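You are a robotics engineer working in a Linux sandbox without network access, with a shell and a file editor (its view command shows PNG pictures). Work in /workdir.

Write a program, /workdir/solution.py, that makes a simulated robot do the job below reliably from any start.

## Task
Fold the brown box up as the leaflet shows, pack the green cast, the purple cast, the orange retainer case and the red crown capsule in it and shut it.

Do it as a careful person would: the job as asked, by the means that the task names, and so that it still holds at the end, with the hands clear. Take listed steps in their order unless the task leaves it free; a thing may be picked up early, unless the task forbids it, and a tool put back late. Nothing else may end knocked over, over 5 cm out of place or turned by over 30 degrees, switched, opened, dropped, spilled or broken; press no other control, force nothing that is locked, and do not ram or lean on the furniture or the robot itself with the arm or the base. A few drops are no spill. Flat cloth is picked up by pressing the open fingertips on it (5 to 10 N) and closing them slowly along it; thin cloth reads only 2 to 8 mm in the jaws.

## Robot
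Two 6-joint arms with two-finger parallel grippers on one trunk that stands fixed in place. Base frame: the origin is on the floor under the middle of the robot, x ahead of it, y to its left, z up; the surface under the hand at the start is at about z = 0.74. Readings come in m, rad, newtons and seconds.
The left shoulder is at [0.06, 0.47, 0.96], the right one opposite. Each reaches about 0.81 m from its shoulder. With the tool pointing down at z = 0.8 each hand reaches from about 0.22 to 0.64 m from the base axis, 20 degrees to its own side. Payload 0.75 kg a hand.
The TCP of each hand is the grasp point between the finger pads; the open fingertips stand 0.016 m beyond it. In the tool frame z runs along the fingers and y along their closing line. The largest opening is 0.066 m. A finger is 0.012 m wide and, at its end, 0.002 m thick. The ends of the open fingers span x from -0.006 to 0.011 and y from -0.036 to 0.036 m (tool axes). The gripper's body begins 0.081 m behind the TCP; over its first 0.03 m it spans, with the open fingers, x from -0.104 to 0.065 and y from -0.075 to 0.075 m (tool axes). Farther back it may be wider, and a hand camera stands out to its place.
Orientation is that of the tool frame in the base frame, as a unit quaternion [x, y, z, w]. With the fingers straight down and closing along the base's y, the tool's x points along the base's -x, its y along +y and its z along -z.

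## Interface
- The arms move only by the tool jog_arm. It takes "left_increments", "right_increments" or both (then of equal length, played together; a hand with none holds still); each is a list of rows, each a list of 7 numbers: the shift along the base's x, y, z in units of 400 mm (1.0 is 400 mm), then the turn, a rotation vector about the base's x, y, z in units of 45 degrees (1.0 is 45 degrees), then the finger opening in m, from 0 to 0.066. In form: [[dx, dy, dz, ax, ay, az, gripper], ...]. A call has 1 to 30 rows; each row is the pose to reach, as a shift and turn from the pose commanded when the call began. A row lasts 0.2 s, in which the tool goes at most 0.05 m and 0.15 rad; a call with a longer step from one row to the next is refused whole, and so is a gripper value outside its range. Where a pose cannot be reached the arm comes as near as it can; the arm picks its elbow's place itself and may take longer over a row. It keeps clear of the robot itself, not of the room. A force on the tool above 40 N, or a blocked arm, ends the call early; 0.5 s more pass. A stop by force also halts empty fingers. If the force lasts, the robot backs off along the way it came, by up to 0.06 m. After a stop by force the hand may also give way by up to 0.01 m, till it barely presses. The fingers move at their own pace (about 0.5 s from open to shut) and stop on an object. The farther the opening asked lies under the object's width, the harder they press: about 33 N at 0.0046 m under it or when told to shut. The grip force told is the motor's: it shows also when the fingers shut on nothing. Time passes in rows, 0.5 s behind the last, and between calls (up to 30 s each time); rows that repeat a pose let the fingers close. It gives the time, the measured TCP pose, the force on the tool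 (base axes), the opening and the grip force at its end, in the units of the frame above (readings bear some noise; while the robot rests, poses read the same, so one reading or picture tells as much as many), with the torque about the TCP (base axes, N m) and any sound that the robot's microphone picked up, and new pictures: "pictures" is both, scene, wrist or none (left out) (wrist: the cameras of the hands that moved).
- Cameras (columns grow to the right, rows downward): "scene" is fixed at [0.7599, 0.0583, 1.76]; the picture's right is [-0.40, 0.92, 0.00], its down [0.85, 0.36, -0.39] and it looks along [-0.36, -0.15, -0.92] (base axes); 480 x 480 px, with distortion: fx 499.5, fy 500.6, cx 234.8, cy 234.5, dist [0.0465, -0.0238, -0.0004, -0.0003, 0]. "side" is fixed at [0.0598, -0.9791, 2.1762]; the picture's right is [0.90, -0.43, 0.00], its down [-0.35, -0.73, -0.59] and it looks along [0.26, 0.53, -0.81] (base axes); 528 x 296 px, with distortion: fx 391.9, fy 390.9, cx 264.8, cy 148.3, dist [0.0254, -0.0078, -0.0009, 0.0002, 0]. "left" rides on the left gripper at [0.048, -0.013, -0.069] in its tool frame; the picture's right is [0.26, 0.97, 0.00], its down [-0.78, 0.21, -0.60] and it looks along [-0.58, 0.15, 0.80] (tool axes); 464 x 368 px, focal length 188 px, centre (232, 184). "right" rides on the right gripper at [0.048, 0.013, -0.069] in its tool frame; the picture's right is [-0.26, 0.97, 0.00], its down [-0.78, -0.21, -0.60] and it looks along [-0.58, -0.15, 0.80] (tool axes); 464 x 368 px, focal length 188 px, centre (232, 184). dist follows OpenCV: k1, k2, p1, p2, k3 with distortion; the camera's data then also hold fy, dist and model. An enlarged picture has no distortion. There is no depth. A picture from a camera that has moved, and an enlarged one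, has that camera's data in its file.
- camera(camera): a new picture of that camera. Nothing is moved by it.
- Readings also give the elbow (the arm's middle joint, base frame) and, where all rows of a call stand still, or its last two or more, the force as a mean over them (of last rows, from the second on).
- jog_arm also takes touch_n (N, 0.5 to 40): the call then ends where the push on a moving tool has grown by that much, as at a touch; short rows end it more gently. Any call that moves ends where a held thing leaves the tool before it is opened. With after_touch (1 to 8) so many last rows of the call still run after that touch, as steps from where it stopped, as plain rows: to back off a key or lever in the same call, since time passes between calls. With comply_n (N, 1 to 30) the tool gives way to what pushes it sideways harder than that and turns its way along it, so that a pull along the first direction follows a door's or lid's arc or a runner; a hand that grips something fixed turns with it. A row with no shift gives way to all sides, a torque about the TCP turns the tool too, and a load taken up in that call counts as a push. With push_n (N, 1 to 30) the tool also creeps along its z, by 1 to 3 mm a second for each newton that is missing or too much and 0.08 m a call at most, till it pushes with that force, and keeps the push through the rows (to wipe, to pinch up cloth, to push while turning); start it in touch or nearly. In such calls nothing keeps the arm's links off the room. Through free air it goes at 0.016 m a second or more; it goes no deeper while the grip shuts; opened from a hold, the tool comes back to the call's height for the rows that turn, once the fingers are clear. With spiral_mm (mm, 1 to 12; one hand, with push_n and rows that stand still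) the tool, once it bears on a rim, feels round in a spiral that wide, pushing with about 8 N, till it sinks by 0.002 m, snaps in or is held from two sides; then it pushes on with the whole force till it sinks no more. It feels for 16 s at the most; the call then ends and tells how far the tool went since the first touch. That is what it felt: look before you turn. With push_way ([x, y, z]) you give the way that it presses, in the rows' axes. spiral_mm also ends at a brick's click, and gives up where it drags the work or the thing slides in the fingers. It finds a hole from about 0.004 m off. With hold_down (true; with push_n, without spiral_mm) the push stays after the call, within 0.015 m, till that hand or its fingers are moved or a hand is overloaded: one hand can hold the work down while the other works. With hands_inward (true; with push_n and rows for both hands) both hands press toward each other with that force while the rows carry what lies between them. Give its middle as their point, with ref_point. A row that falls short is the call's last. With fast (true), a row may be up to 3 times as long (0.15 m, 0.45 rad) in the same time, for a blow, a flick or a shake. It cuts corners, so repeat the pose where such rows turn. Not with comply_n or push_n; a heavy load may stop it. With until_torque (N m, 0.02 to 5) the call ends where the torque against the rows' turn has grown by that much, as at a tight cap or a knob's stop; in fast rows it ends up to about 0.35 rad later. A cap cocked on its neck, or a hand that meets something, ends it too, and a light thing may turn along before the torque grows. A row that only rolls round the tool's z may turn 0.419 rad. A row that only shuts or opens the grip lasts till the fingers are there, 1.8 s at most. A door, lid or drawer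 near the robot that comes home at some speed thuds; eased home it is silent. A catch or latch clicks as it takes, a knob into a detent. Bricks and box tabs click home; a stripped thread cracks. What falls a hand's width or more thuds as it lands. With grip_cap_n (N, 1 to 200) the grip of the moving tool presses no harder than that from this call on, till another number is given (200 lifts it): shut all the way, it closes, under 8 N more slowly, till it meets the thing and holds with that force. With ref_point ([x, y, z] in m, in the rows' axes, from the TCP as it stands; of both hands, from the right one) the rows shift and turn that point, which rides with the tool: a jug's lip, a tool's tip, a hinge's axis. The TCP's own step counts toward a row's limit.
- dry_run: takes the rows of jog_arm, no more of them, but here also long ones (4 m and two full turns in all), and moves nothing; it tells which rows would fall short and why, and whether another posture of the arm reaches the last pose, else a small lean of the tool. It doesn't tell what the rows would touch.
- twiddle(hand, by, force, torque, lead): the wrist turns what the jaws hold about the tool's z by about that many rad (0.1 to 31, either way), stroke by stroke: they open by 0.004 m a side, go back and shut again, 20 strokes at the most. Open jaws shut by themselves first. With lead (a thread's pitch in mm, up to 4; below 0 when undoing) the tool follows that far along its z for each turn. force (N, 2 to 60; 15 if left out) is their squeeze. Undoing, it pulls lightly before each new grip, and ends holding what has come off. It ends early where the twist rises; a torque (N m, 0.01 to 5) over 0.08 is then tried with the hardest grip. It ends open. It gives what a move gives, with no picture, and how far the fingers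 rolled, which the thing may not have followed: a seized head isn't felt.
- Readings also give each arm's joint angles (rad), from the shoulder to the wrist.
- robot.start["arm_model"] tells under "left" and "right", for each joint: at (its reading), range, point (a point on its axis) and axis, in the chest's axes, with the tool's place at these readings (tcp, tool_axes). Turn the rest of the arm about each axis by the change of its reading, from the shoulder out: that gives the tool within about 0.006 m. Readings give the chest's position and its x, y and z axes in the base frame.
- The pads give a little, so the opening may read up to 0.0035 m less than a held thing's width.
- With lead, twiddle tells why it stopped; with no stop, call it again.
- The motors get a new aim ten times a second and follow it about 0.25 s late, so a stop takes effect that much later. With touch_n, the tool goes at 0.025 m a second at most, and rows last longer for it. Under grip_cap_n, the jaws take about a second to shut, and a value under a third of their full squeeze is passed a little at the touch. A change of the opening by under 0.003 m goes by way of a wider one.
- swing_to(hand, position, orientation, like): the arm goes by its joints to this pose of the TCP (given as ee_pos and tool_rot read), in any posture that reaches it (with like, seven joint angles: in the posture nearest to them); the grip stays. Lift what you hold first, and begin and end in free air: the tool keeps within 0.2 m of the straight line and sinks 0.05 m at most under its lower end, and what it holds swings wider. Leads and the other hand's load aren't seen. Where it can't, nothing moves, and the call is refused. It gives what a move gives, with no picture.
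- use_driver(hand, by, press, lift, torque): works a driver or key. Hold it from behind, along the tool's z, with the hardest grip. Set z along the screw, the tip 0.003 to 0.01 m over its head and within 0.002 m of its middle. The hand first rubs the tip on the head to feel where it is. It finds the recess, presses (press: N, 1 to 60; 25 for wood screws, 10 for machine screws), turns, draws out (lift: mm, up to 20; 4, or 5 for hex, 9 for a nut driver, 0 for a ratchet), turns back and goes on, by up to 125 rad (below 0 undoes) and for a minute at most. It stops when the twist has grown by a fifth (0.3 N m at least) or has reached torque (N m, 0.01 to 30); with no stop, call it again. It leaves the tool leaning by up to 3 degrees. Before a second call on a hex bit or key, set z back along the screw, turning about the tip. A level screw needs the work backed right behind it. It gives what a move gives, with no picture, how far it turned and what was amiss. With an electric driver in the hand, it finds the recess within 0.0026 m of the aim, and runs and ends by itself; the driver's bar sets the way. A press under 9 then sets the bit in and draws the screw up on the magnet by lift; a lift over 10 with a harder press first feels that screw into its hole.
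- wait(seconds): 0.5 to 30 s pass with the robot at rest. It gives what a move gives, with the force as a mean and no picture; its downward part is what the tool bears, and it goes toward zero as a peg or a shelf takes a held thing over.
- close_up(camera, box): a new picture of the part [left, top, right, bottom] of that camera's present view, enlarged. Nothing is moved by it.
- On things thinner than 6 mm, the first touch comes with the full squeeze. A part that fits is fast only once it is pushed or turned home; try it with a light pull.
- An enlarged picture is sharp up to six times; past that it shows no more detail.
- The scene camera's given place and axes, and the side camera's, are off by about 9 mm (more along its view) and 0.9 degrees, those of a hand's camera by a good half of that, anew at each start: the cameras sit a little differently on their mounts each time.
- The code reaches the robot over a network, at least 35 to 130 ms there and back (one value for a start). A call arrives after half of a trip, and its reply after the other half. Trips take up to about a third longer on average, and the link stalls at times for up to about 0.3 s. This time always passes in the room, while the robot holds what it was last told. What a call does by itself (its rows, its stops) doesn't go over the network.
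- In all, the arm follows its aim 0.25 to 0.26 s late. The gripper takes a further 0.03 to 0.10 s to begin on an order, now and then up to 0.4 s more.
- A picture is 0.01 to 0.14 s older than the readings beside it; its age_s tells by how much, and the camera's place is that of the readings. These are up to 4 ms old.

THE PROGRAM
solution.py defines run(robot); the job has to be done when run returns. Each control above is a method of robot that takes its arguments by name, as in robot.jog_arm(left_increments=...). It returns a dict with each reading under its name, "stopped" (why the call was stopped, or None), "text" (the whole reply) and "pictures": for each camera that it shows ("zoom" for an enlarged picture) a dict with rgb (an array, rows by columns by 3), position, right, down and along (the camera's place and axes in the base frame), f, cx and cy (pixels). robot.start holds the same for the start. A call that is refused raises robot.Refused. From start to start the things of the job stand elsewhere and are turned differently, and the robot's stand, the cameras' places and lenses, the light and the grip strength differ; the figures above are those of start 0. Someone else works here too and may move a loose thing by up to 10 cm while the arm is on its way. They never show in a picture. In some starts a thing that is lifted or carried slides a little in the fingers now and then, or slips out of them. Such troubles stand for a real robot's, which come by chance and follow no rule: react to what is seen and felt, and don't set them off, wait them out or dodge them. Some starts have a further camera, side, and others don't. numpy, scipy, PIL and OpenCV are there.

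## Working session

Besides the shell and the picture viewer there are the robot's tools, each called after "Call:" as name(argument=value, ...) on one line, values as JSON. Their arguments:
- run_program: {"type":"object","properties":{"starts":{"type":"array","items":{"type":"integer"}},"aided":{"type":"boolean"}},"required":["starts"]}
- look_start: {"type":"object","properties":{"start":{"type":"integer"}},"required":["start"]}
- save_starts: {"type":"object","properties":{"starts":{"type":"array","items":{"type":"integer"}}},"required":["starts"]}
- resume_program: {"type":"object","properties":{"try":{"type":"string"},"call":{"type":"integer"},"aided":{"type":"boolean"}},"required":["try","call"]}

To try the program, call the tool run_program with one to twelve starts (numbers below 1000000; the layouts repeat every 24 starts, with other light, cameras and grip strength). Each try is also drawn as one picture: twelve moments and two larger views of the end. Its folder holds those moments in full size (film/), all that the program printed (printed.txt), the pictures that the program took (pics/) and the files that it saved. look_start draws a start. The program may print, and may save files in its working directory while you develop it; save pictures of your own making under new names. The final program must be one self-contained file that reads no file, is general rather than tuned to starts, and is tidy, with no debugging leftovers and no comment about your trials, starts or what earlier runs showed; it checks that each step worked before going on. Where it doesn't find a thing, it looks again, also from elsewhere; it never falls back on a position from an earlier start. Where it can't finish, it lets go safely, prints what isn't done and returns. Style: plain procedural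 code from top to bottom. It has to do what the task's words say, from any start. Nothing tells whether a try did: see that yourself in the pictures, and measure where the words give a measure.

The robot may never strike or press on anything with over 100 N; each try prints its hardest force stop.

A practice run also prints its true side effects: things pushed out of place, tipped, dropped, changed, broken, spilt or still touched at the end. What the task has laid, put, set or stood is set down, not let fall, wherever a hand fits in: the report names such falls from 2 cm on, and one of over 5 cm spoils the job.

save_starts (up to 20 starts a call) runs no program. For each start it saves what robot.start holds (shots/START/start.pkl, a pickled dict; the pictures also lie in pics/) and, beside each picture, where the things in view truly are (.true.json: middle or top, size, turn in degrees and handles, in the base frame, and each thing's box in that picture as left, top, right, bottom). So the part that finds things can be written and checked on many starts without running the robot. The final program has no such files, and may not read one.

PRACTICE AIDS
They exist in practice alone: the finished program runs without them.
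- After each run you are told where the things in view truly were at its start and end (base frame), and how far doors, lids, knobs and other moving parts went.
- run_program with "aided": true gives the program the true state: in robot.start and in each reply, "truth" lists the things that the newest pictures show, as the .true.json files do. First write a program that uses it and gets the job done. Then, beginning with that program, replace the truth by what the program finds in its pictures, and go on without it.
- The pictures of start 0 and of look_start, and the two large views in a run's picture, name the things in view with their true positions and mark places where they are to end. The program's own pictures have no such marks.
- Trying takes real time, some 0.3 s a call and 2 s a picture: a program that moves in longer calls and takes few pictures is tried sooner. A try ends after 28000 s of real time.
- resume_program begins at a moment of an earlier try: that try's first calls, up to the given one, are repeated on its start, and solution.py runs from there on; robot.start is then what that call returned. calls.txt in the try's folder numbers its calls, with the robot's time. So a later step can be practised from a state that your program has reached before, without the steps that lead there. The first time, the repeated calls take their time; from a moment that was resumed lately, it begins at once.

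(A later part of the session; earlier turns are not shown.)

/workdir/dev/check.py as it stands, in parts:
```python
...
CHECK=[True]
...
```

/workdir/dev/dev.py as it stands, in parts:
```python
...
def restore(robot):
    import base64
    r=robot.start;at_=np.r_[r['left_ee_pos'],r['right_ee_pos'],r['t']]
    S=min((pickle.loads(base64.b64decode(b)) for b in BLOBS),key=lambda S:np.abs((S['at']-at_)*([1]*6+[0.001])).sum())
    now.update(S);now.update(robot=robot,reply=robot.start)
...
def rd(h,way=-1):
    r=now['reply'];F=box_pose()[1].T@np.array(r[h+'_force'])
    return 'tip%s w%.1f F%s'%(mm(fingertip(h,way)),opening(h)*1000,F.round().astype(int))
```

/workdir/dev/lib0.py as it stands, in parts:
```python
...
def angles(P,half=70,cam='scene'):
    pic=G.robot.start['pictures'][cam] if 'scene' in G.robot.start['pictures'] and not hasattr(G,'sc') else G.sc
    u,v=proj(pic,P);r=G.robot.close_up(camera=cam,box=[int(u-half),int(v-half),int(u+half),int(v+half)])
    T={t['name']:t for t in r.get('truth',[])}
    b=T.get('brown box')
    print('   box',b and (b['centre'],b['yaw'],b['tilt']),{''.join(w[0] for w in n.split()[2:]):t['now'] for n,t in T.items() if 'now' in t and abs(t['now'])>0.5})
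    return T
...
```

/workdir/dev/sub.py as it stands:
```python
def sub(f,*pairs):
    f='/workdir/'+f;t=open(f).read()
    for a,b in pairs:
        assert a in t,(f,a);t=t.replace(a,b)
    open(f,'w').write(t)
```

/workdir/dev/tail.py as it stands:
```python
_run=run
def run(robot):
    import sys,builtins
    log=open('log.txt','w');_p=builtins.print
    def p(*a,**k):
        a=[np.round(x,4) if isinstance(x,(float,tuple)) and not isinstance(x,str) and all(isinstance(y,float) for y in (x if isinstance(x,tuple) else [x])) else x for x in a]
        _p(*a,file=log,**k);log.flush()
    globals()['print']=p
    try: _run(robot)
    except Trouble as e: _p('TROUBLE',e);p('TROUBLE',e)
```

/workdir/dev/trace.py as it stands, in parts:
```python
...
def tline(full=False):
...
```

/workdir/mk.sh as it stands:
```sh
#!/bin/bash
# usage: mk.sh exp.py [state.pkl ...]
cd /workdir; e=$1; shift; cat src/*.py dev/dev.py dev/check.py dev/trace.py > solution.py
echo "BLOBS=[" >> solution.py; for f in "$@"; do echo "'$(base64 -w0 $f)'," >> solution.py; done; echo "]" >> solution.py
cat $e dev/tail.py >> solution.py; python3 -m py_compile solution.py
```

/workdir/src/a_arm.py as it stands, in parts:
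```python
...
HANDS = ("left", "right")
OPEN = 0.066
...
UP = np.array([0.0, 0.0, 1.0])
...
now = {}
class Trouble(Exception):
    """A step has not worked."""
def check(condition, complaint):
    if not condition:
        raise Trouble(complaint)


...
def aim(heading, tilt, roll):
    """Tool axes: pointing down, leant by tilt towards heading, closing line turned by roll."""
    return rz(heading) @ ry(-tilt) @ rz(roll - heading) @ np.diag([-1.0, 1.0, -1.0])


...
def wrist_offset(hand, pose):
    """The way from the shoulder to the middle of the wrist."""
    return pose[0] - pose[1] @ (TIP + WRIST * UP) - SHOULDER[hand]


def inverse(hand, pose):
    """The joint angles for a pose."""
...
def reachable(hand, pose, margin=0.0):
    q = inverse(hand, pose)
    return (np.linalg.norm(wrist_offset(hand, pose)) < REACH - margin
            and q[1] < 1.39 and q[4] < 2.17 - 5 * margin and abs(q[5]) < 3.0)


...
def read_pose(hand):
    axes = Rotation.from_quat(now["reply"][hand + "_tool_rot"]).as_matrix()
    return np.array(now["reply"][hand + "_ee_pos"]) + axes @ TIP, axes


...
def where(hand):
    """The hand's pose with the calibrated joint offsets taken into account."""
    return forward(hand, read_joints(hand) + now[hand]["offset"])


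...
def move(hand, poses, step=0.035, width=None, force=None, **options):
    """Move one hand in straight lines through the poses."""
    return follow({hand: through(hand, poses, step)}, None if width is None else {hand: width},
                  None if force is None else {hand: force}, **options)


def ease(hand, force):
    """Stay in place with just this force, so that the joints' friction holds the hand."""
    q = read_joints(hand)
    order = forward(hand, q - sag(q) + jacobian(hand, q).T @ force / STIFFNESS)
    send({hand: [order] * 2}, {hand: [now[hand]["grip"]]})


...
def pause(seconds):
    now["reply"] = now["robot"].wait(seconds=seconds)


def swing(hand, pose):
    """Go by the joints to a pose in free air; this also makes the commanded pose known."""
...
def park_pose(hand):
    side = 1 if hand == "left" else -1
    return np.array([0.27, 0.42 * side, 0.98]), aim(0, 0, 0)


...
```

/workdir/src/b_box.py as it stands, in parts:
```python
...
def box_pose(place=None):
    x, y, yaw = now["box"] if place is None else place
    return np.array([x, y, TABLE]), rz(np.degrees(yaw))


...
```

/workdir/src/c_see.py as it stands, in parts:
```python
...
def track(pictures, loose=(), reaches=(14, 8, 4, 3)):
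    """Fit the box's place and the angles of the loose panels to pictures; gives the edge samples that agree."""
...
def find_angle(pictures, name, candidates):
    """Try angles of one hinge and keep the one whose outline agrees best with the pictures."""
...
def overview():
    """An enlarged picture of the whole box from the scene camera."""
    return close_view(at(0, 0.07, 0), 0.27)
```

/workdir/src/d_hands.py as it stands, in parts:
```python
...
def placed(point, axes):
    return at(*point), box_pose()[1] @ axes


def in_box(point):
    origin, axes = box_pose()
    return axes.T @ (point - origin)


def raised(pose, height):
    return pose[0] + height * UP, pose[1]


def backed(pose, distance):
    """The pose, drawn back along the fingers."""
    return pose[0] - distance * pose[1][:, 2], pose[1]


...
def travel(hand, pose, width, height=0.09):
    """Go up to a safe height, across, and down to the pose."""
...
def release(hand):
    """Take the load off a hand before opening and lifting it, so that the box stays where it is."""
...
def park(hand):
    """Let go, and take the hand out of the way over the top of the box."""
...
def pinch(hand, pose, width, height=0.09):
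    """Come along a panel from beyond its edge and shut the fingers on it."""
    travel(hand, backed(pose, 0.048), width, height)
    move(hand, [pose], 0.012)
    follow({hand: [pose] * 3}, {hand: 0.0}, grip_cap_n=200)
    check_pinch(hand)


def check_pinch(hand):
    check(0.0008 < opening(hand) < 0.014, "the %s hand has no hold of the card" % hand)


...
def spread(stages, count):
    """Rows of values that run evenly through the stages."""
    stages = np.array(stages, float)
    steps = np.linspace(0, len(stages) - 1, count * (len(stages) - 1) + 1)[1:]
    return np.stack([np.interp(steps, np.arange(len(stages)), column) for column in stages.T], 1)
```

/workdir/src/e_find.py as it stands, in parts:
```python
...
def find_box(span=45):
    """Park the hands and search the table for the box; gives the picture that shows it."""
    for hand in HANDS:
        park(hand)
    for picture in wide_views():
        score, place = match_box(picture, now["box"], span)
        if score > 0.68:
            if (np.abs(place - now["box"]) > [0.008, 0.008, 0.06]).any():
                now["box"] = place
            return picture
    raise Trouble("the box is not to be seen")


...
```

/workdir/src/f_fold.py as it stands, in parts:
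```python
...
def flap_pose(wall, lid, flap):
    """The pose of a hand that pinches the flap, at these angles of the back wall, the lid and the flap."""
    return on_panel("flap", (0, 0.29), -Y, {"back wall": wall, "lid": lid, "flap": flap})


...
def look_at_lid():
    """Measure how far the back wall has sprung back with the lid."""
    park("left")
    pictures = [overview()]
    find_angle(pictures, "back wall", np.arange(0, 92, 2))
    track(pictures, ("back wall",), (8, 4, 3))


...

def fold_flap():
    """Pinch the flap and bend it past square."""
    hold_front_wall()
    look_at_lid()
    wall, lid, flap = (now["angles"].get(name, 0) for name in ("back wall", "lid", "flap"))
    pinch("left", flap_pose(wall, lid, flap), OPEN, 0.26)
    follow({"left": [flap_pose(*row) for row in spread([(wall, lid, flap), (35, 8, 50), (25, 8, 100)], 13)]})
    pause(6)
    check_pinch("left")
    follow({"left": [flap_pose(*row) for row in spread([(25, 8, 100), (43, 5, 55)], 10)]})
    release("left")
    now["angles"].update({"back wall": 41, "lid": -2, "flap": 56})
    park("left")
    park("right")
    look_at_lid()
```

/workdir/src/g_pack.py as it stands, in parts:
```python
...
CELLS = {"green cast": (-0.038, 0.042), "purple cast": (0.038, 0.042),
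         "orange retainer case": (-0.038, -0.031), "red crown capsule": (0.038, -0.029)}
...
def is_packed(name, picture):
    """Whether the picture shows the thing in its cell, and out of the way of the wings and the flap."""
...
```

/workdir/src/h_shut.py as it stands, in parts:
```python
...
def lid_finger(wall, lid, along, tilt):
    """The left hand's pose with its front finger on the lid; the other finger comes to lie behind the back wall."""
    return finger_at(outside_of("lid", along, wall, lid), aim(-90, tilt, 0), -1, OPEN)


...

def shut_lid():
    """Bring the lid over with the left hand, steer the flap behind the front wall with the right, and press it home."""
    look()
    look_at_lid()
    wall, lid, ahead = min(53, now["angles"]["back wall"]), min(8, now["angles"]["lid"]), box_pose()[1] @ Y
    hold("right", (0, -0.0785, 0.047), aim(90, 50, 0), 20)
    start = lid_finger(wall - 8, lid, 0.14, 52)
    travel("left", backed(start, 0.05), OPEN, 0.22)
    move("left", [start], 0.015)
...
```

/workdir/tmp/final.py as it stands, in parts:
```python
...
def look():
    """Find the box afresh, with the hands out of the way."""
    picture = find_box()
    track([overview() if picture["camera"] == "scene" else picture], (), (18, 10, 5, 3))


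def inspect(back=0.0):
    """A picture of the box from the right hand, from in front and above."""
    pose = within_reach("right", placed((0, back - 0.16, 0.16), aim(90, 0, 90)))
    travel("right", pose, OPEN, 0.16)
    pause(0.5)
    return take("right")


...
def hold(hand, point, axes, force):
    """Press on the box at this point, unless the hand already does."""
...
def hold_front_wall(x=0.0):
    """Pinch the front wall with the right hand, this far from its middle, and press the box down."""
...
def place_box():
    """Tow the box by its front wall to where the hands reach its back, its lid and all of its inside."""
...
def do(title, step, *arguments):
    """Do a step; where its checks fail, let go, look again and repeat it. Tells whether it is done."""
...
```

```bash
cd /workdir && PYTHONPATH=dev python3 - <<'E'
from sub import sub
sub('src/f_fold.py',
('''def fold_flap():
    """Pinch the flap and bend it past square."""
    hold_front_wall()
    look_at_lid()
    wall, lid, flap = (now["angles"].get(name, 0) for name in ("back wall", "lid", "flap"))
    pinch("left", flap_pose(wall, lid, flap), OPEN, 0.26)
    follow({"left": [flap_pose(*row) for row in spread([(wall, lid, flap), (35, 8, 50), (25, 8, 100)], 13)]})
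    pause(6)
    check_pinch("left")
    follow({"left": [flap_pose(*row) for row in spread([(25, 8, 100), (43, 5, 55)], 10)]})
    release("left")
    now["angles"].update({"back wall": 41, "lid": -2, "flap": 56})
    park("left")
''','''def crease_flap(hand, wall, lid):
    """Pinch the flap and bend it past square, while the back wall and the lid are led to these angles."""
    start = [now["angles"].get(name, 0) for name in ("back wall", "lid", "flap")]
    pinch(hand, flap_pose(*start), OPEN, 0.26)
    follow({hand: [flap_pose(*row) for row in spread([start, (wall + 10, lid, 50), (wall, lid, 100)], 13)]})
    pause(6)
    check_pinch(hand)
    follow({hand: [flap_pose(*row) for row in spread([(wall, lid, 100), (43, lid - 3, 55)], 10)]})
    release(hand)
    now["angles"].update({"back wall": 41, "lid": lid - 10, "flap": 56})
    park(hand)


def fold_flap():
    hold_front_wall()
    look_at_lid()
    crease_flap("left", 25, 8)
'''))
s=open('src/h_shut.py').read()
i=s.index('def shut_lid():')
s=s[:i]+'''def bring_lid_over():
    """Hold the box with the right hand, and bring the lid over with the left until the wings are in the box."""
    wall, lid = min(53, now["angles"]["back wall"]), min(8, now["angles"]["lid"])
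    hold("right", (0, -0.0785, 0.047), aim(90, 50, 0), 20)
    start = lid_finger(wall - 8, lid, 0.14, 52)
    travel("left", backed(start, 0.05), OPEN, 0.22)
    move("left", [start], 0.015)
    stages = [(wall - 8, lid, 0.14, 52), (65, 8, 0.135, 48), (91, 14, 0.125, 44), (91, 30, 0.095, 40),
              (91, 42, 0.07, 36), (91, 55, 0.052, 33), (91, 67, 0.05, 31)]
    follow({"left": [lid_finger(*row) for row in spread(stages, 7)]})
    follow({"left": [lid_finger(91, 67, along, 31) for along in (0.053, 0.056, 0.059, 0.06)]},
           forces={"left": -3 * UP - 3 * box_pose()[1] @ Y})
    now["angles"].update({"back wall": 91, "lid": 67})


def tuck_flap():
    """Push the flap well in with the right hand, and lower the lid so that the flap passes behind the front wall."""
    ahead = box_pose()[1] @ Y
    ease("right", -3 * UP)
    now["right"]["press"] = 0
    move("right", [backed(where("right"), 0.04), backed(flap_finger(67, 40, 0.024), 0.02)], 0.012)
    follow({"right": [flap_finger(*row) for row in spread([(67, 40, 0.024), (67, 80, 0.023), (68, 118, 0.022)], 5)]},
           forces={"right": ahead * np.linspace(0, 7, 10)[:, None]})
    for stages in ([(68, 118, 0.022, 31), (75, 118, 0.024, 25)], [(75, 118, 0.024, 25), (81, 112, 0.016, 20)]):
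        rows = spread(stages, 4)
        follow({"right": [flap_finger(lid, flap, along) for lid, flap, along, _ in rows],
                "left": [lid_finger(91, lid, 0.061, tilt) for lid, _, _, tilt in rows]},
               forces={"right": 7 * ahead - 2 * UP, "left": -6 * UP - 5 * ahead})
    move("right", [raised(backed(where("right"), 0.02), 0.01)], 0.008)


def press_lid():
    """Press the lid level, with one finger on its edge and one on the front wall; tells whether it went down."""
    axes = aim(90, 8, 0)
    move("right", [placed((0, -0.085, 0.09), aim(90, 35, 0)), placed((0, -0.064, 0.085), axes)], 0.012, width=0.024)
    move("right", [placed((0, -0.064, 0.05), axes)], 0.004, force=-10 * UP)
    now["right"]["press"] = 10
    pause(12)
    flush = in_box(where("right")[0])[2] < 0.058
    move("left", [backed(where("left"), 0.05)], 0.012)
    now["angles"].update({"back wall": 90, "lid": 90, "flap": 90})
    return flush


def shut_lid():
    """Shut the lid, and make sure with the hands clear that it stays so."""
    look()
    if now["angles"]["flap"] < 40:
        track([overview(), inspect()], ("back wall", "lid"), (10, 5, 3))
        crease_flap("right", 38, 15)
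        look()
    place_box()
    look_at_lid()
    bring_lid_over()
    tuck_flap()
    flush = press_lid()
    for hand in HANDS:
        park(hand)
    pictures = [overview(), inspect()]
    if any(is_packed(name, picture) for name in CELLS for picture in pictures):
        # A flap that has missed the box is pressed flat, and the lid springs up.
        now["angles"].update({"back wall": 50, "lid": 54, "flap": 25})
        raise Trouble("the lid has sprung open")
    track(pictures, (), (10, 5, 3))
    check(flush and find_angle(pictures, "lid", np.arange(60, 96, 3)) > 82, "the lid is not level")
'''
open('src/h_shut.py','w').write(s)
E
cat > tmp/e2.py <<'E'
CHECK[0]=False
def ftrace():
    global follow
    f=follow
    def g(paths,*a,**k):
        r=f(paths,*a,**k)
        print('     f',' '.join('%s %s'%(h[0],rd(h)) for h in paths),tline(True));return r
    follow=g
BIAS=[-0.009,0,0,0,0,0]
_ff=flap_finger
def flap_finger(*a):
    p,R=_ff(*a);return p+box_pose()[1]@Y*BIAS[0],R
_pl=press_lid
def press_lid():
    BIAS.pop(0);return _pl()
def run(robot):
    restore(robot)
    for h in HANDS: now[h].update(command=read_pose(h),sure=False,press=0,grip=OPEN)
    for h in HANDS: swing(h,park_pose(h))
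    ftrace()
    do('shut the lid',shut_lid)
    for h in HANDS: park(h)
E
./mk.sh tmp/e2.py runs/049_start105/state_379.pkl runs/049_start107/state_422.pkl
```

```text
(no output)
```

Call:
resume_program(try="049_start107", call=422, aided=true)

```text
start 107: the program ran to its end; ended at 1069 s after 57 calls; force stops 0; side effects: none; picture: runs/052_start107/film.png
truly, at the start (base frame, m): brown box middle [0.39, 0.0, 0.741], turned 2.0 degrees; green cast middle [0.362, -0.237, 0.758], turned -88.0 degrees; brown box inside top [0.39, 0.002, 0.743], turned 2.0 degrees; purple cast middle [0.468, -0.317, 0.758], turned -88.0 degrees; orange retainer case middle [0.465, -0.231, 0.757], turned -88.0 degrees; red crown capsule middle [0.368, -0.326, 0.755], turned -88.0 degrees; teal t-shirt middle [0.436, -0.55, 0.785], its own corners (two of the hem, then the upper outer ends) [[0.48, -0.414, 0.746], [0.454, -0.55, 0.745], [0.359, -0.464, 0.747], [0.515, -0.48, 0.745]], the middle of its top edge [0.427, -0.69, 0.753], 13% lying open; brown box left side middle [0.276, -0.005, 0.741], turned to 0.0 degrees (shut 90.0, open 0.0); dispatch tray middle [0.416, -0.277, 0.746], turned -88.0 degrees; brown box left back ear middle [0.272, 0.099, 0.741], turned to 0.0 degrees (shut 90.0, open 0.0); brown box back wall middle [0.386, 0.104, 0.741], turned to -0.0 degrees (shut 90.0, open 0.0); brown box left front ear middle [0.28, -0.111, 0.741], turned to -0.0 degrees (shut 90.0, open 0.0); grey laundry basket middle [0.565, -0.55, 0.765], turned -90.0 degrees; brown box front wall middle [0.394, -0.104, 0.741], turned to -0.0 degrees (shut 90.0, open 0.0); brown box left lid wing middle [0.278, 0.202, 0.741], turned to 0.0 degrees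 (shut 90.0, open 0.0); brown box wall top middle [0.395, -0.13, 0.741], turned to -0.0 degrees (shut 90.0, open 0.0)
truly, at the end (base frame, m): brown box middle [0.383, -0.029, 0.741], turned -3.0 degrees; green cast middle [0.345, 0.013, 0.757], turned -94.0 degrees; brown box inside top [0.383, -0.028, 0.743], turned -3.0 degrees; purple cast middle [0.421, 0.01, 0.757], turned -91.0 degrees; orange retainer case middle [0.342, -0.059, 0.756], turned -93.0 degrees; red crown capsule middle [0.417, -0.06, 0.754], turned -93.0 degrees; teal t-shirt middle [0.436, -0.55, 0.785], its own corners (two of the hem, then the upper outer ends) [[0.48, -0.414, 0.746], [0.454, -0.55, 0.745], [0.359, -0.464, 0.747], [0.515, -0.48, 0.745]], the middle of its top edge [0.427, -0.69, 0.753], 13% lying open; dispatch tray middle [0.416, -0.277, 0.746], turned -88.0 degrees; folded teal t-shirt middle [0.502, 0.503, 0.769], turned -89.0 degrees; folded teal t-shirt middle [0.507, 0.507, 0.749], turned -91.0 degrees; brown box wall top middle [0.378, -0.108, 0.787], turned to 82.2 degrees (shut 90.0, open 0.0); grey laundry basket middle [0.565, -0.55, 0.765], turned -90.0 degrees; brown box front wall middle [0.378, -0.111, 0.764], turned to 89.4 degrees (shut 90.0, open 0.0); brown box inner wall middle [0.379, -0.104, 0.765], turned to 97.0 degrees (shut 90.0, open 0.0); brown box lid flap middle [0.379, -0.1, 0.771], turned to 87.1 degrees (shut 90.0, open 0.0); brown box left back ear middle [0.32, 0.053, 0.764], turned to 89.3 degrees (shut 90.0, open 0.0)
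truly, parts that move: brown box left side turns from 90 (shut) to 0 (open) degrees: 0 at the start, 0 to 89 on the way, 89 at the end; brown box left back ear turns from 90 (shut) to 0 (open) degrees: 0 at the start, 0 to 90.1 on the way, 89.3 at the end; brown box back wall turns from 90 (shut) to 0 (open) degrees: -0 at the start, -0 to 90.6 on the way, 87.1 at the end; brown box left front ear turns from 90 (shut) to 0 (open) degrees: -0 at the start, -0 to -0 on the way, -0 at the end; brown box front wall turns from 90 (shut) to 0 (open) degrees: -0 at the start, -0 to 90.7 on the way, 89.4 at the end; brown box left lid wing turns from 90 (shut) to 0 (open) degrees: 0 at the start, 0 to 87.4 on the way, 87.4 at the end; brown box wall top turns from 90 (shut) to 0 (open) degrees: -0 at the start, -0 to 82.2 on the way, 82.2 at the end; brown box lid flap turns from 90 (shut) to 0 (open) degrees: 56.6 at the start, 56.1 to 97.7 on the way, 87.1 at the end
```

```bash
cd /workdir; cat $(ls -d runs/*_start107 | tail -1)/log.txt | cut -c1-200
```

```text
## shut the lid
   match 0.84
   look  (378.4 -25.8 -53.5) d(4 -2 0.1) flap=57 nw=86 wt=81 fw=88 fw=89
   find_angle back wall 40  
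   track 281 {'back wall': (40, 8)}
     f r tip[  0.8 -77.5  61.9] w0.0 F[-6 -5  4] d(4 -2 0.1) iw=98 fs=90 ns=89 fbe=85 nbe=84 bw=39
     f r tip[  1.4 -76.9  52.6] w0.0 F[-1 -1  3] d(4 -2 0.1)
     f r tip[  0.8 -77.9  48.7] w0.0 F[ 0  1 27] d(4 -2 0.1)
   refine   d(4 -2 0.2)
     f l tip[ -0.4 279.4 125.6] w65.6 F[3 0 4] d(4 -2 0.2)
     f l tip[  1.6 242.9  96.7] w65.6 F[-7  1  4] d(4 -2 0.2)
     f l tip[ 3.  33.6 73. ] w66.0 F[-7  6  6] d(4 -2 0.2) bw=90 lid=63 fbe=90 nbe=90 nw=86
     f l tip[ 0.9 27.9 69.3] w65.6 F[-7 11  4] d(4 -2 0.2) lid=69
     f r tip[   2.3 -109.6  115.2] w0.0 F[ 0 -1 -6] d(4 -3 0.2) lid=69
     f r tip[  0.5 -69.8  80.8] w0.0 F[ -6 -12   2] d(4 -3 0.2) flap=98
     f r tip[ -0.3 -73.8  58.8] w0.0 F[ 3 -4  1] l tip[-0.7 22.4 60.5] w65.6 F[-9 12  8] d(4 -3 0.2) flap=96 lid=78
     f r tip[ -3.4 -75.8  52.9] w0.0 F[0 1 1] l tip[-0.8 20.2 53.9] w65.6 F[-7 12  7] d(4 -4 0.2) red@[ 40 -33  14] y-93 t0 flap=94 lid=85 nw=87
     f r tip[ -1.8 -89.6  78.7] w0.0 F[ 6  4 -5] d(4 -4 0.2)
     f r tip[ -0.4 -75.   83.7] w24.0 F[-6 -8  0] d(4 -4 0.2)
     f r tip[ -6.1 -81.3  48.1] w25.2 F[-5 -3 29] d(4 -4 0.2) flap=91 fw=91 lid=89
   pressed tip[ -4.9 -80.7  47.9] w24.8 F[-4 -6 27] [ -4.8 -68.4  49.5] d(4 -4 0.2)
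     f l tip[-3.3 36.3 95.7] w65.6 F[ 9 -8 -4] d(4 -4 0.2) wt=82 flap=88 bw=88 lid=92
     f l tip[-133.3  407.1  239.8] w65.6 F[ 7 -1  1] d(5 -4 0.2) flap=87 bw=87
     f r tip[ -4.3 -80.   79.5] w24.0 F[-1  0 -6] d(5 -3 0.2) fw=89
     f r tip[ -85.7 -431.5  241.2] w66.0 F[7 2 1] d(5 -3 0.2) nbe=89
     f r tip[  32.8 -160.1  159.1] w66.0 F[-6 -7 -1] d(5 -3 0.2)
   find_thing green cast ( inf)  
   find_thing green cast ( inf)  
   find_thing purple cast ( inf)  
   find_thing purple cast ( inf)  
   find_thing orange retainer case ( inf)  
   find_thing orange retainer case ( inf)  
   find_thing red crown capsule ( inf)  
   find_thing red crown capsule ((0.62 -27.1 0.73) 14.1)  
   find_angle lid 87  
  => True d(4 -2 0.3)
MARK 19 t 1065.3
     f r tip[ -84.5 -432.4  240.6] w66.0 F[7 3 1] d(4 -2 0.3)
```

```bash
cd /workdir && sed -i 's/BIAS=\[-0.009/BIAS=[-0.016/' tmp/e2.py && ./mk.sh tmp/e2.py runs/049_start105/state_379.pkl runs/049_start107/state_422.pkl
```

```text
(no output)
```

Call:
resume_program(try="049_start107", call=422, aided=true)

```text
start 107: the program ran to its end; ended at 1231 s after 180 calls; force stops 0; side effects: none; picture: runs/053_start107/film.png
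truly, at the start (base frame, m): brown box middle [0.39, 0.0, 0.741], turned 2.0 degrees; green cast middle [0.362, -0.237, 0.758], turned -88.0 degrees; brown box inside top [0.39, 0.002, 0.743], turned 2.0 degrees; purple cast middle [0.468, -0.317, 0.758], turned -88.0 degrees; orange retainer case middle [0.465, -0.231, 0.757], turned -88.0 degrees; red crown capsule middle [0.368, -0.326, 0.755], turned -88.0 degrees; teal t-shirt middle [0.436, -0.55, 0.785], its own corners (two of the hem, then the upper outer ends) [[0.48, -0.414, 0.746], [0.454, -0.55, 0.745], [0.359, -0.464, 0.747], [0.515, -0.48, 0.745]], the middle of its top edge [0.427, -0.69, 0.753], 13% lying open; brown box left side middle [0.276, -0.005, 0.741], turned to 0.0 degrees (shut 90.0, open 0.0); dispatch tray middle [0.416, -0.277, 0.746], turned -88.0 degrees; brown box left back ear middle [0.272, 0.099, 0.741], turned to 0.0 degrees (shut 90.0, open 0.0); brown box back wall middle [0.386, 0.104, 0.741], turned to -0.0 degrees (shut 90.0, open 0.0); brown box left front ear middle [0.28, -0.111, 0.741], turned to -0.0 degrees (shut 90.0, open 0.0); grey laundry basket middle [0.565, -0.55, 0.765], turned -90.0 degrees; brown box front wall middle [0.394, -0.104, 0.741], turned to -0.0 degrees (shut 90.0, open 0.0); brown box left lid wing middle [0.278, 0.202, 0.741], turned to 0.0 degrees (shut 90.0, open 0.0); brown box wall top middle [0.395, -0.13, 0.741], turned to -0.0 degrees (shut 90.0, open 0.0)
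truly, at the end (base frame, m): brown box middle [0.382, -0.03, 0.741], turned -3.0 degrees; green cast middle [0.345, 0.012, 0.757], turned -93.0 degrees; brown box inside top [0.382, -0.029, 0.743], turned -3.0 degrees; purple cast middle [0.42, 0.009, 0.757], turned -90.0 degrees; orange retainer case middle [0.342, -0.061, 0.756], turned -93.0 degrees; red crown capsule middle [0.417, -0.061, 0.754], turned -92.0 degrees; teal t-shirt middle [0.436, -0.55, 0.785], its own corners (two of the hem, then the upper outer ends) [[0.48, -0.414, 0.746], [0.454, -0.55, 0.745], [0.359, -0.464, 0.747], [0.515, -0.48, 0.745]], the middle of its top edge [0.427, -0.69, 0.753], 13% lying open; dispatch tray middle [0.416, -0.277, 0.746], turned -88.0 degrees; folded teal t-shirt middle [0.502, 0.503, 0.769], turned -89.0 degrees; folded teal t-shirt middle [0.507, 0.507, 0.749], turned -91.0 degrees; brown box wall top middle [0.379, -0.109, 0.787], turned to 81.8 degrees (shut 90.0, open 0.0); grey laundry basket middle [0.565, -0.55, 0.765], turned -90.0 degrees; brown box front wall middle [0.378, -0.112, 0.764], turned to 89.4 degrees (shut 90.0, open 0.0); brown box left lid wing middle [0.298, 0.046, 0.848], turned to 85.9 degrees (shut 90.0, open 0.0); brown box inner wall middle [0.379, -0.105, 0.765], turned to 97.2 degrees (shut 90.0, open 0.0); brown box lid middle [0.387, 0.059, 0.85], turned to 56.0 degrees (shut 90.0, open 0.0)
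truly, parts that move: brown box left side turns from 90 (shut) to 0 (open) degrees: 0 at the start, 0 to 88.9 on the way, 88.9 at the end; brown box left back ear turns from 90 (shut) to 0 (open) degrees: 0 at the start, 0 to 90.1 on the way, 85.9 at the end; brown box back wall turns from 90 (shut) to 0 (open) degrees: -0 at the start, -0 to 90.6 on the way, 50.2 at the end; brown box left front ear turns from 90 (shut) to 0 (open) degrees: -0 at the start, -0 to -0 on the way, -0 at the end; brown box front wall turns from 90 (shut) to 0 (open) degrees: -0 at the start, -0 to 90.6 on the way, 89.4 at the end; brown box left lid wing turns from 90 (shut) to 0 (open) degrees: 0 at the start, 0 to 87.4 on the way, 85.9 at the end; brown box wall top turns from 90 (shut) to 0 (open) degrees: -0 at the start, -0 to 81.8 on the way, 81.8 at the end; brown box lid flap turns from 90 (shut) to 0 (open) degrees: 56.6 at the start, 10.1 to 80.5 on the way, 25.8 at the end
```

```bash
cd /workdir; grep -v "find_thing.*inf" $(ls -d runs/*_start107 | tail -1)/log.txt | cut -c1-170 | tail -n +13
```

```text
     f l tip[ 1.  27.9 69.3] w65.6 F[-8 11  5] d(4 -2 0.2) lid=69
     f r tip[   2.1 -116.7  115.1] w0.0 F[ 0 -1 -6] d(4 -3 0.2)
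     f r tip[  0.1 -75.4  82.6] w0.0 F[ -6 -10   3] d(4 -3 0.2) flap=80
     f r tip[ -2.1 -78.8  60.8] w0.0 F[ 2 -3  3] l tip[-1.  22.6 57.9] w65.6 F[-7 10  4] d(4 -3 0.2) flap=64 bw=90 lid=82
     f r tip[ -2.6 -81.3  54.7] w0.0 F[1 1 4] l tip[-2.7 19.5 53.8] w65.6 F[-7 10  7] d(4 -4 0.2) gre@[-36  36  17] y-93 t0 flap=46 bw=91 lid=85 nw=87
     f r tip[ -1.1 -95.2  80.5] w0.0 F[ 7  6 -6] d(4 -4 0.2) ora@[-35 -37  16] y-93 t0 red@[ 40 -33  14] y-92 t0
     f r tip[  0.1 -74.8  83.8] w24.0 F[-6 -9  0] d(4 -4 0.2)
     f r tip[ -5.  -79.9  51.4] w24.8 F[-5 -4 32] d(4 -5 0.2) flap=13 bw=87 fw=91 lid=91 nbe=89
   pressed tip[ -4.3 -79.4  51.2] w24.4 F[-5 -5 29] [ -4.2 -67.3  52.8] d(4 -4 0.2) flap=10 fbe=89
     f l tip[-3.7 36.6 95.8] w65.6 F[ 8 -9 -4] d(4 -4 0.2)
     f l tip[-133.   407.5  239.3] w65.6 F[ 8 -2  1] d(5 -4 0.2)
     f r tip[ -3.1 -79.2  83.1] w24.0 F[-1 -1 -5] d(5 -4 0.2) flap=28 fw=89 lid=80 bw=86
     f r tip[ -84.5 -431.8  241.2] w66.0 F[7 3 1] d(5 -4 0.2) nw=86 lid=54
     f r tip[  33.6 -160.6  159.2] w66.0 F[-6 -8 -1] d(5 -4 0.2) flap=28
   find_thing green cast ((341.8 15.0 -57.6) 1.0)  
Trying to shut the lid: the lid has sprung open.
     f r tip[ -84.7 -433.4  240.5] w66.0 F[7 2 1] d(5 -4 0.2)
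   match 0.66
     f r tip[  49.6 -270.8  336.6] w66.0 F[-7 -5 -6] d(5 -4 0.2)
     f r tip[ -84.5 -433.1  241.1] w66.0 F[6 3 4] d(5 -4 0.2)
   match 0.72
   look  (378.6 -26.9 -47.6) d(4 -3 -0.3)
   match 0.64
     f r tip[  48.8 -271.6  337.5] w66.0 F[-6 -5 -5] d(4 -3 -0.3)
     f r tip[ -88.6 -430.3  241.8] w66.0 F[5 2 3] d(4 -3 -0.3)
   match 0.73
   look  (378.8 -26.9 -48.2) d(4 -3 -0.2)
     f r tip[  32.5 -159.5  159.3] w66.0 F[-7 -8 -2] d(4 -3 -0.2)
   track 443 {'back wall': (48, 12), 'lid': (57, 79)}
     f r tip[ -0.1   7.9 204.7] w66.0 F[3 1 4] d(4 -2 -0.3) fbe=86 bw=50 nbe=86
     f r tip[ -0.7  39.7 169.9] w66.0 F[-6 -9 -1] d(4 -2 -0.3)
     f r tip[ -0.2  65.1 190.9] w1.6 F[ 9 11  1] d(4 -2 -0.3) flap=26
   check_pinch right  w1.6 d(4 -2 -0.3)
   pinch right  w1.6 d(4 -2 -0.3)
Trying to shut the lid: a pose is out of the right hand's reach.
     f r tip[ -0.1  22.5 220.1] w26.8 F[ 8 10  0] d(4 -2 -0.3)
     f r tip[ -90.2 -430.3  238.6] w65.6 F[0 1 5] d(4 -2 -0.3)
   match 0.64
     f r tip[  47.7 -267.7  337.8] w65.6 F[-7 -5 -6] d(4 -2 -0.3)
     f r tip[ -88.3 -428.2  240.8] w65.6 F[6 4 3] d(4 -2 -0.3)
   match 0.73
   look  (378.6 -27.6 -47.5) d(4 -2 -0.3)
   match 0.65
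     f r tip[  48.4 -270.2  336.3] w65.6 F[-7 -5 -6] d(4 -2 -0.3)
     f r tip[ -88.  -429.9  241.1] w65.6 F[6 3 2] d(4 -2 -0.3)
   match 0.71
   look  (378.6 -27.7 -48.5) d(4 -2 -0.2)
     f r tip[  32.9 -160.3  159.6] w65.6 F[-7 -7 -2] d(4 -2 -0.2)
   track 419 {'back wall': (50, 12), 'lid': (55, 83)}
     f r tip[ -2.    8.  204.6] w65.6 F[3 1 5] d(4 -2 -0.2)
     f r tip[ -0.3  39.4 169.4] w65.6 F[-5 -8  0] d(4 -2 -0.2)
     f r tip[ -0.2  63.8 190.1] w1.6 F[ 9 11  0] d(4 -2 -0.2) flap=25
   check_pinch right  w1.6 d(4 -2 -0.2)
   pinch right  w1.6 d(4 -2 -0.2)
Trying to shut the lid: a pose is out of the right hand's reach.
     f r tip[  0.9  21.3 218. ] w26.8 F[ 7  9 -1] d(4 -2 -0.2) flap=26
     f r tip[ -88.6 -432.   238.2] w65.6 F[0 0 5] d(4 -2 -0.2)
   match 0.65
     f r tip[  47.8 -268.5  337.1] w65.6 F[-8 -6 -7] d(4 -2 -0.2)
     f r tip[ -88.6 -430.   241.5] w65.6 F[7 3 3] d(4 -2 -0.2)
   match 0.73
   look  (378.5 -27.3 -46.6) d(4 -3 -0.3)
   match 0.64
     f r tip[  48.7 -269.5  337.2] w65.6 F[-8 -6 -7] d(4 -3 -0.3)
     f r tip[ -88.6 -431.   241.8] w65.6 F[6 3 3] d(4 -3 -0.3)
   match 0.77
   look  (378.7 -27.4 -48.6) d(4 -3 -0.2)
     f r tip[  32.  -159.4  158.6] w65.6 F[-7 -7 -1] d(4 -3 -0.2)
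   track 421 {'back wall': (51, 12), 'lid': (55, 83)}
     f r tip[ -0.    7.1 203.1] w65.6 F[1 1 4] d(4 -2 -0.2)
     f r tip[ -1.3  37.9 168.9] w65.6 F[ -7 -10   1] d(4 -2 -0.2)
     f r tip[ -1.   62.3 189.1] w1.6 F[ 9 11 -1] d(3 -2 -0.2) flap=25 lid=55
   check_pinch right  w1.6 d(3 -2 -0.2)
   pinch right  w1.6 d(3 -2 -0.2)
Trying to shut the lid: a pose is out of the right hand's reach.
     f r tip[ -1.   18.8 217.7] w26.8 F[ 7 10 -1] d(3 -2 -0.2) flap=26
     f r tip[ -88.8 -429.9  239.1] w65.6 F[0 0 4] d(3 -2 -0.2)
   match 0.65
     f r tip[  48.8 -270.2  336.7] w65.6 F[-7 -5 -6] d(3 -2 -0.2)
     f r tip[ -87.8 -428.5  242. ] w65.6 F[7 2 2] d(3 -2 -0.2)
   match 0.71
   look  (378.4 -27.0 -47.6) d(4 -3 -0.3)
   match 0.64
     f r tip[  48.8 -271.6  336.8] w65.6 F[-8 -5 -5] d(4 -3 -0.3)
     f r tip[ -88.7 -429.8  240.8] w65.6 F[7 3 3] d(4 -3 -0.3)
   match 0.72
   look  (378.6 -26.6 -47.3) d(3 -3 -0.3)
     f r tip[  32.5 -158.7  158.4] w65.6 F[-7 -8 -2] d(3 -3 -0.3)
   track 420 {'back wall': (51, 12), 'lid': (56, 84)}
     f r tip[ -0.8   3.9 203.4] w65.6 F[2 1 3] d(3 -1 -0.2)
     f r tip[ -1.3  35.1 168.3] w65.6 F[-6 -8  0] d(3 -1 -0.2)
     f r tip[ -0.5  60.7 189.4] w1.6 F[-9 -8  1] d(3 -1 -0.2)
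   check_pinch right  w1.6 d(3 -1 -0.2)
   pinch right  w1.6 d(3 -1 -0.2)
Trying to shut the lid: a pose is out of the right hand's reach.
  => False d(3 -1 -0.2) flap=25
     f r tip[  0.   18.3 217. ] w26.8 F[ 7 10  0] d(3 -1 -0.2) flap=26 lid=56
     f r tip[ -87.4 -429.1  239.1] w65.6 F[-1  0  5] d(3 -1 -0.2)
```

```bash
cd /workdir && grep -h "match 0\.[0-7]" runs/04[6-8]*/log.txt | sort | uniq -c; cat > tmp/t.py <<'E'
import numpy as np,sys
G={};exec(''.join(open(f).read() for f in sorted(__import__('glob').glob('/workdir/src/*.py'))),G);globals().update(G)
now['angles']={}
for bx in ((0.373,-0.037,-0.1),(0.397,-0.013,0.0),(0.385,-0.025,-0.05)):
  now['box']=np.array(bx);print(bx)
  for row in ((50,55,25),(50,55,100),(50,30,60),(45,20,60),(50,20,100),(40,15,100),(40,10,100),(30,10,100),(50,10,100),(45,5,100),(43,12,55),(48,15,50),(55,5,50)):
    out=[]
    for h in ('right','left'):
        p=flap_pose(*row);q=inverse(h,p);out.append('%s %d r%.3f lift%.2f pitch%.2f roll%.2f'%(h[0],reachable(h,p),np.linalg.norm(wrist_offset(h,p)),q[1],q[4],q[5]))
    print('  ',row,*out)
E
python3 tmp/t.py | tail -28
```

```text
      1    match 0.77
      5    match 0.78
      8    match 0.79
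(0.397, -0.013, 0.0)
   (50, 55, 25) r 1 r0.530 lift0.81 pitch0.86 roll0.55 l 0 r0.667 lift1.35 pitch2.32 roll-0.79
   (50, 55, 100) r 1 r0.487 lift1.21 pitch1.53 roll-1.11 l 0 r0.716 lift1.74 pitch2.61 roll0.37
   (50, 30, 60) r 1 r0.553 lift0.95 pitch0.76 roll0.48 l 0 r0.630 lift1.38 pitch2.40 roll-0.64
   (45, 20, 60) r 0 r0.625 lift1.33 pitch1.27 roll0.96 l 1 r0.568 lift0.98 pitch1.93 roll-0.86
   (50, 20, 100) r 1 r0.523 lift1.05 pitch0.75 roll-0.61 l 0 r0.640 lift1.56 pitch2.55 roll-0.30
   (40, 15, 100) r 1 r0.570 lift1.17 pitch0.61 roll0.11 l 0 r0.592 lift1.30 pitch2.29 roll-0.71
   (40, 10, 100) r 1 r0.587 lift1.25 pitch0.67 roll0.40 l 1 r0.576 lift1.19 pitch2.16 roll-0.81
   (30, 10, 100) r 0 r0.625 lift1.48 pitch0.92 roll0.82 l 1 r0.541 lift1.02 pitch1.89 roll-0.91
   (50, 10, 100) r 1 r0.551 lift1.10 pitch0.62 roll-0.18 l 0 r0.612 lift1.51 pitch2.48 roll-0.44
   (45, 5, 100) r 1 r0.585 lift1.23 pitch0.67 roll0.39 l 0 r0.579 lift1.20 pitch2.18 roll-0.80
   (43, 12, 55) r 0 r0.691 lift1.34 pitch1.47 roll1.05 l 1 r0.516 lift0.73 pitch1.57 roll-0.84
   (48, 15, 50) r 0 r0.666 lift1.31 pitch1.45 roll1.03 l 1 r0.541 lift0.81 pitch1.70 roll-0.86
   (55, 5, 50) r 0 r0.679 lift1.31 pitch1.50 roll1.04 l 1 r0.533 lift0.77 pitch1.64 roll-0.85
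(0.385, -0.025, -0.05)
   (50, 55, 25) r 1 r0.511 lift0.74 pitch0.78 roll0.57 l 0 r0.670 lift1.35 pitch2.31 roll-0.77
   (50, 55, 100) r 1 r0.466 lift1.17 pitch1.56 roll-1.18 l 0 r0.718 lift1.74 pitch2.59 roll0.35
   (50, 30, 60) r 1 r0.535 lift0.88 pitch0.68 roll0.48 l 0 r0.633 lift1.38 pitch2.39 roll-0.62
   (45, 20, 60) r 0 r0.610 lift1.33 pitch1.26 roll1.01 l 1 r0.572 lift1.00 pitch1.94 roll-0.83
   (50, 20, 100) r 1 r0.504 lift0.99 pitch0.73 roll-0.72 l 0 r0.643 lift1.56 pitch2.53 roll-0.29
   (40, 15, 100) r 1 r0.553 lift1.10 pitch0.54 roll0.01 l 0 r0.595 lift1.33 pitch2.30 roll-0.67
   (40, 10, 100) r 1 r0.570 lift1.16 pitch0.57 roll0.32 l 1 r0.580 lift1.21 pitch2.16 roll-0.77
   (30, 10, 100) r 0 r0.610 lift1.48 pitch0.90 roll0.88 l 1 r0.545 lift1.03 pitch1.89 roll-0.88
   (50, 10, 100) r 1 r0.533 lift1.03 pitch0.57 roll-0.30 l 0 r0.615 lift1.51 pitch2.46 roll-0.42
   (45, 5, 100) r 1 r0.568 lift1.14 pitch0.57 roll0.31 l 0 r0.582 lift1.22 pitch2.18 roll-0.76
   (43, 12, 55) r 0 r0.678 lift1.33 pitch1.47 roll1.10 l 1 r0.521 lift0.75 pitch1.57 roll-0.82
   (48, 15, 50) r 0 r0.652 lift1.31 pitch1.45 roll1.08 l 1 r0.546 lift0.83 pitch1.71 roll-0.83
   (55, 5, 50) r 0 r0.665 lift1.31 pitch1.49 roll1.09 l 1 r0.537 lift0.79 pitch1.65 roll-0.82
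```

```bash
cd /workdir && PYTHONPATH=dev python3 - <<'E'
from sub import sub
s=open('src/f_fold.py').read();i=s.index('def crease_flap(')
s=s[:i]+'''def crease_flap(hand, stages, rest):
    """Pinch the flap, lead back wall, lid and flap through these angles, and let go where they will rest."""
    start = [now["angles"].get(name, 0) for name in ("back wall", "lid", "flap")]
    pinch(hand, flap_pose(*start), OPEN, 0.26)
    follow({hand: [flap_pose(*row) for row in spread([start] + stages, 13)]})
    pause(6)
    check_pinch(hand)
    follow({hand: [flap_pose(*row) for row in spread([stages[-1], rest], 10)]})
    release(hand)


def fold_flap():
    """Bend the flap past square."""
    hold_front_wall()
    look_at_lid()
    crease_flap("left", [(35, 8, 50), (25, 8, 100)], (43, 5, 55))
    now["angles"].update({"back wall": 41, "lid": -2, "flap": 56})
    park("left")
    park("right")
    look_at_lid()
'''
open('src/f_fold.py','w').write(s)
sub('src/h_shut.py',('''        crease_flap("right", 38, 15)
        look()
''','''        crease_flap("right", [(50, 38, 60), (50, 16, 100)], (50, 44, 55))
        now["angles"].update({"back wall": 50, "lid": 48, "flap": 56})
        look()
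'''))
sub('src/e_find.py',('score > 0.68','score > 0.6'))
E
./mk.sh tmp/e2.py runs/049_start105/state_379.pkl runs/049_start107/state_422.pkl
```

```text
(no output)
```

Call:
resume_program(try="049_start107", call=422, aided=true)

```text
start 107: the program ran to its end; ended at 1321 s after 251 calls; force stops 2, the hardest at 43 N; side effects: none; picture: runs/054_start107/film.png
truly, at the start (base frame, m): brown box middle [0.39, 0.0, 0.741], turned 2.0 degrees; green cast middle [0.362, -0.237, 0.758], turned -88.0 degrees; brown box inside top [0.39, 0.002, 0.743], turned 2.0 degrees; purple cast middle [0.468, -0.317, 0.758], turned -88.0 degrees; orange retainer case middle [0.465, -0.231, 0.757], turned -88.0 degrees; red crown capsule middle [0.368, -0.326, 0.755], turned -88.0 degrees; teal t-shirt middle [0.436, -0.55, 0.785], its own corners (two of the hem, then the upper outer ends) [[0.48, -0.414, 0.746], [0.454, -0.55, 0.745], [0.359, -0.464, 0.747], [0.515, -0.48, 0.745]], the middle of its top edge [0.427, -0.69, 0.753], 13% lying open; brown box left side middle [0.276, -0.005, 0.741], turned to 0.0 degrees (shut 90.0, open 0.0); dispatch tray middle [0.416, -0.277, 0.746], turned -88.0 degrees; brown box left back ear middle [0.272, 0.099, 0.741], turned to 0.0 degrees (shut 90.0, open 0.0); brown box back wall middle [0.386, 0.104, 0.741], turned to -0.0 degrees (shut 90.0, open 0.0); brown box left front ear middle [0.28, -0.111, 0.741], turned to -0.0 degrees (shut 90.0, open 0.0); grey laundry basket middle [0.565, -0.55, 0.765], turned -90.0 degrees; brown box front wall middle [0.394, -0.104, 0.741], turned to -0.0 degrees (shut 90.0, open 0.0); brown box left lid wing middle [0.278, 0.202, 0.741], turned to 0.0 degrees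 (shut 90.0, open 0.0); brown box wall top middle [0.395, -0.13, 0.741], turned to -0.0 degrees (shut 90.0, open 0.0)
truly, at the end (base frame, m): brown box middle [0.391, -0.127, 0.741], turned 0.0 degrees; green cast middle [0.353, -0.088, 0.757], turned -88.0 degrees; brown box inside top [0.391, -0.126, 0.743], turned 0.0 degrees; purple cast middle [0.428, -0.09, 0.757], turned -95.0 degrees; orange retainer case middle [0.35, -0.149, 0.756], turned -89.0 degrees; red crown capsule middle [0.427, -0.148, 0.754], turned -91.0 degrees; teal t-shirt middle [0.436, -0.55, 0.785], its own corners (two of the hem, then the upper outer ends) [[0.48, -0.414, 0.746], [0.454, -0.55, 0.745], [0.359, -0.464, 0.747], [0.515, -0.48, 0.745]], the middle of its top edge [0.427, -0.69, 0.753], 13% lying open; folded teal t-shirt middle [0.502, 0.503, 0.769], turned -89.0 degrees; dispatch tray middle [0.415, -0.297, 0.746], turned -90.0 degrees; brown box wall top middle [0.391, -0.206, 0.787], turned to 85.4 degrees (shut 90.0, open 0.0); folded teal t-shirt middle [0.507, 0.507, 0.749], turned -91.0 degrees; brown box front wall middle [0.391, -0.209, 0.764], turned to 89.4 degrees (shut 90.0, open 0.0); brown box inner wall middle [0.391, -0.202, 0.765], turned to 93.7 degrees (shut 90.0, open 0.0); brown box left side middle [0.299, -0.128, 0.764], turned to 88.9 degrees (shut 90.0, open 0.0); grey laundry basket middle [0.565, -0.55, 0.765], turned -90.0 degrees; brown box lid flap middle [0.39, 0.01, 0.925], turned to 55.7 degrees (shut 90.0, open 0.0)
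truly, parts that move: brown box left side turns from 90 (shut) to 0 (open) degrees: 0 at the start, 0 to 89.1 on the way, 88.9 at the end; brown box left back ear turns from 90 (shut) to 0 (open) degrees: 0 at the start, 0 to 108.8 on the way, 81.8 at the end; brown box back wall turns from 90 (shut) to 0 (open) degrees: -0 at the start, -0 to 90.6 on the way, 27 at the end; brown box left front ear turns from 90 (shut) to 0 (open) degrees: -0 at the start, -0 to -0 on the way, -0 at the end; brown box front wall turns from 90 (shut) to 0 (open) degrees: -0 at the start, -0 to 90.6 on the way, 89.4 at the end; brown box left lid wing turns from 90 (shut) to 0 (open) degrees: 0 at the start, 0 to 87.4 on the way, 84.7 at the end; brown box wall top turns from 90 (shut) to 0 (open) degrees: -0 at the start, -0 to 86.4 on the way, 85.4 at the end; brown box lid flap turns from 90 (shut) to 0 (open) degrees: 56.6 at the start, 6 to 97 on the way, 55.7 at the end
```

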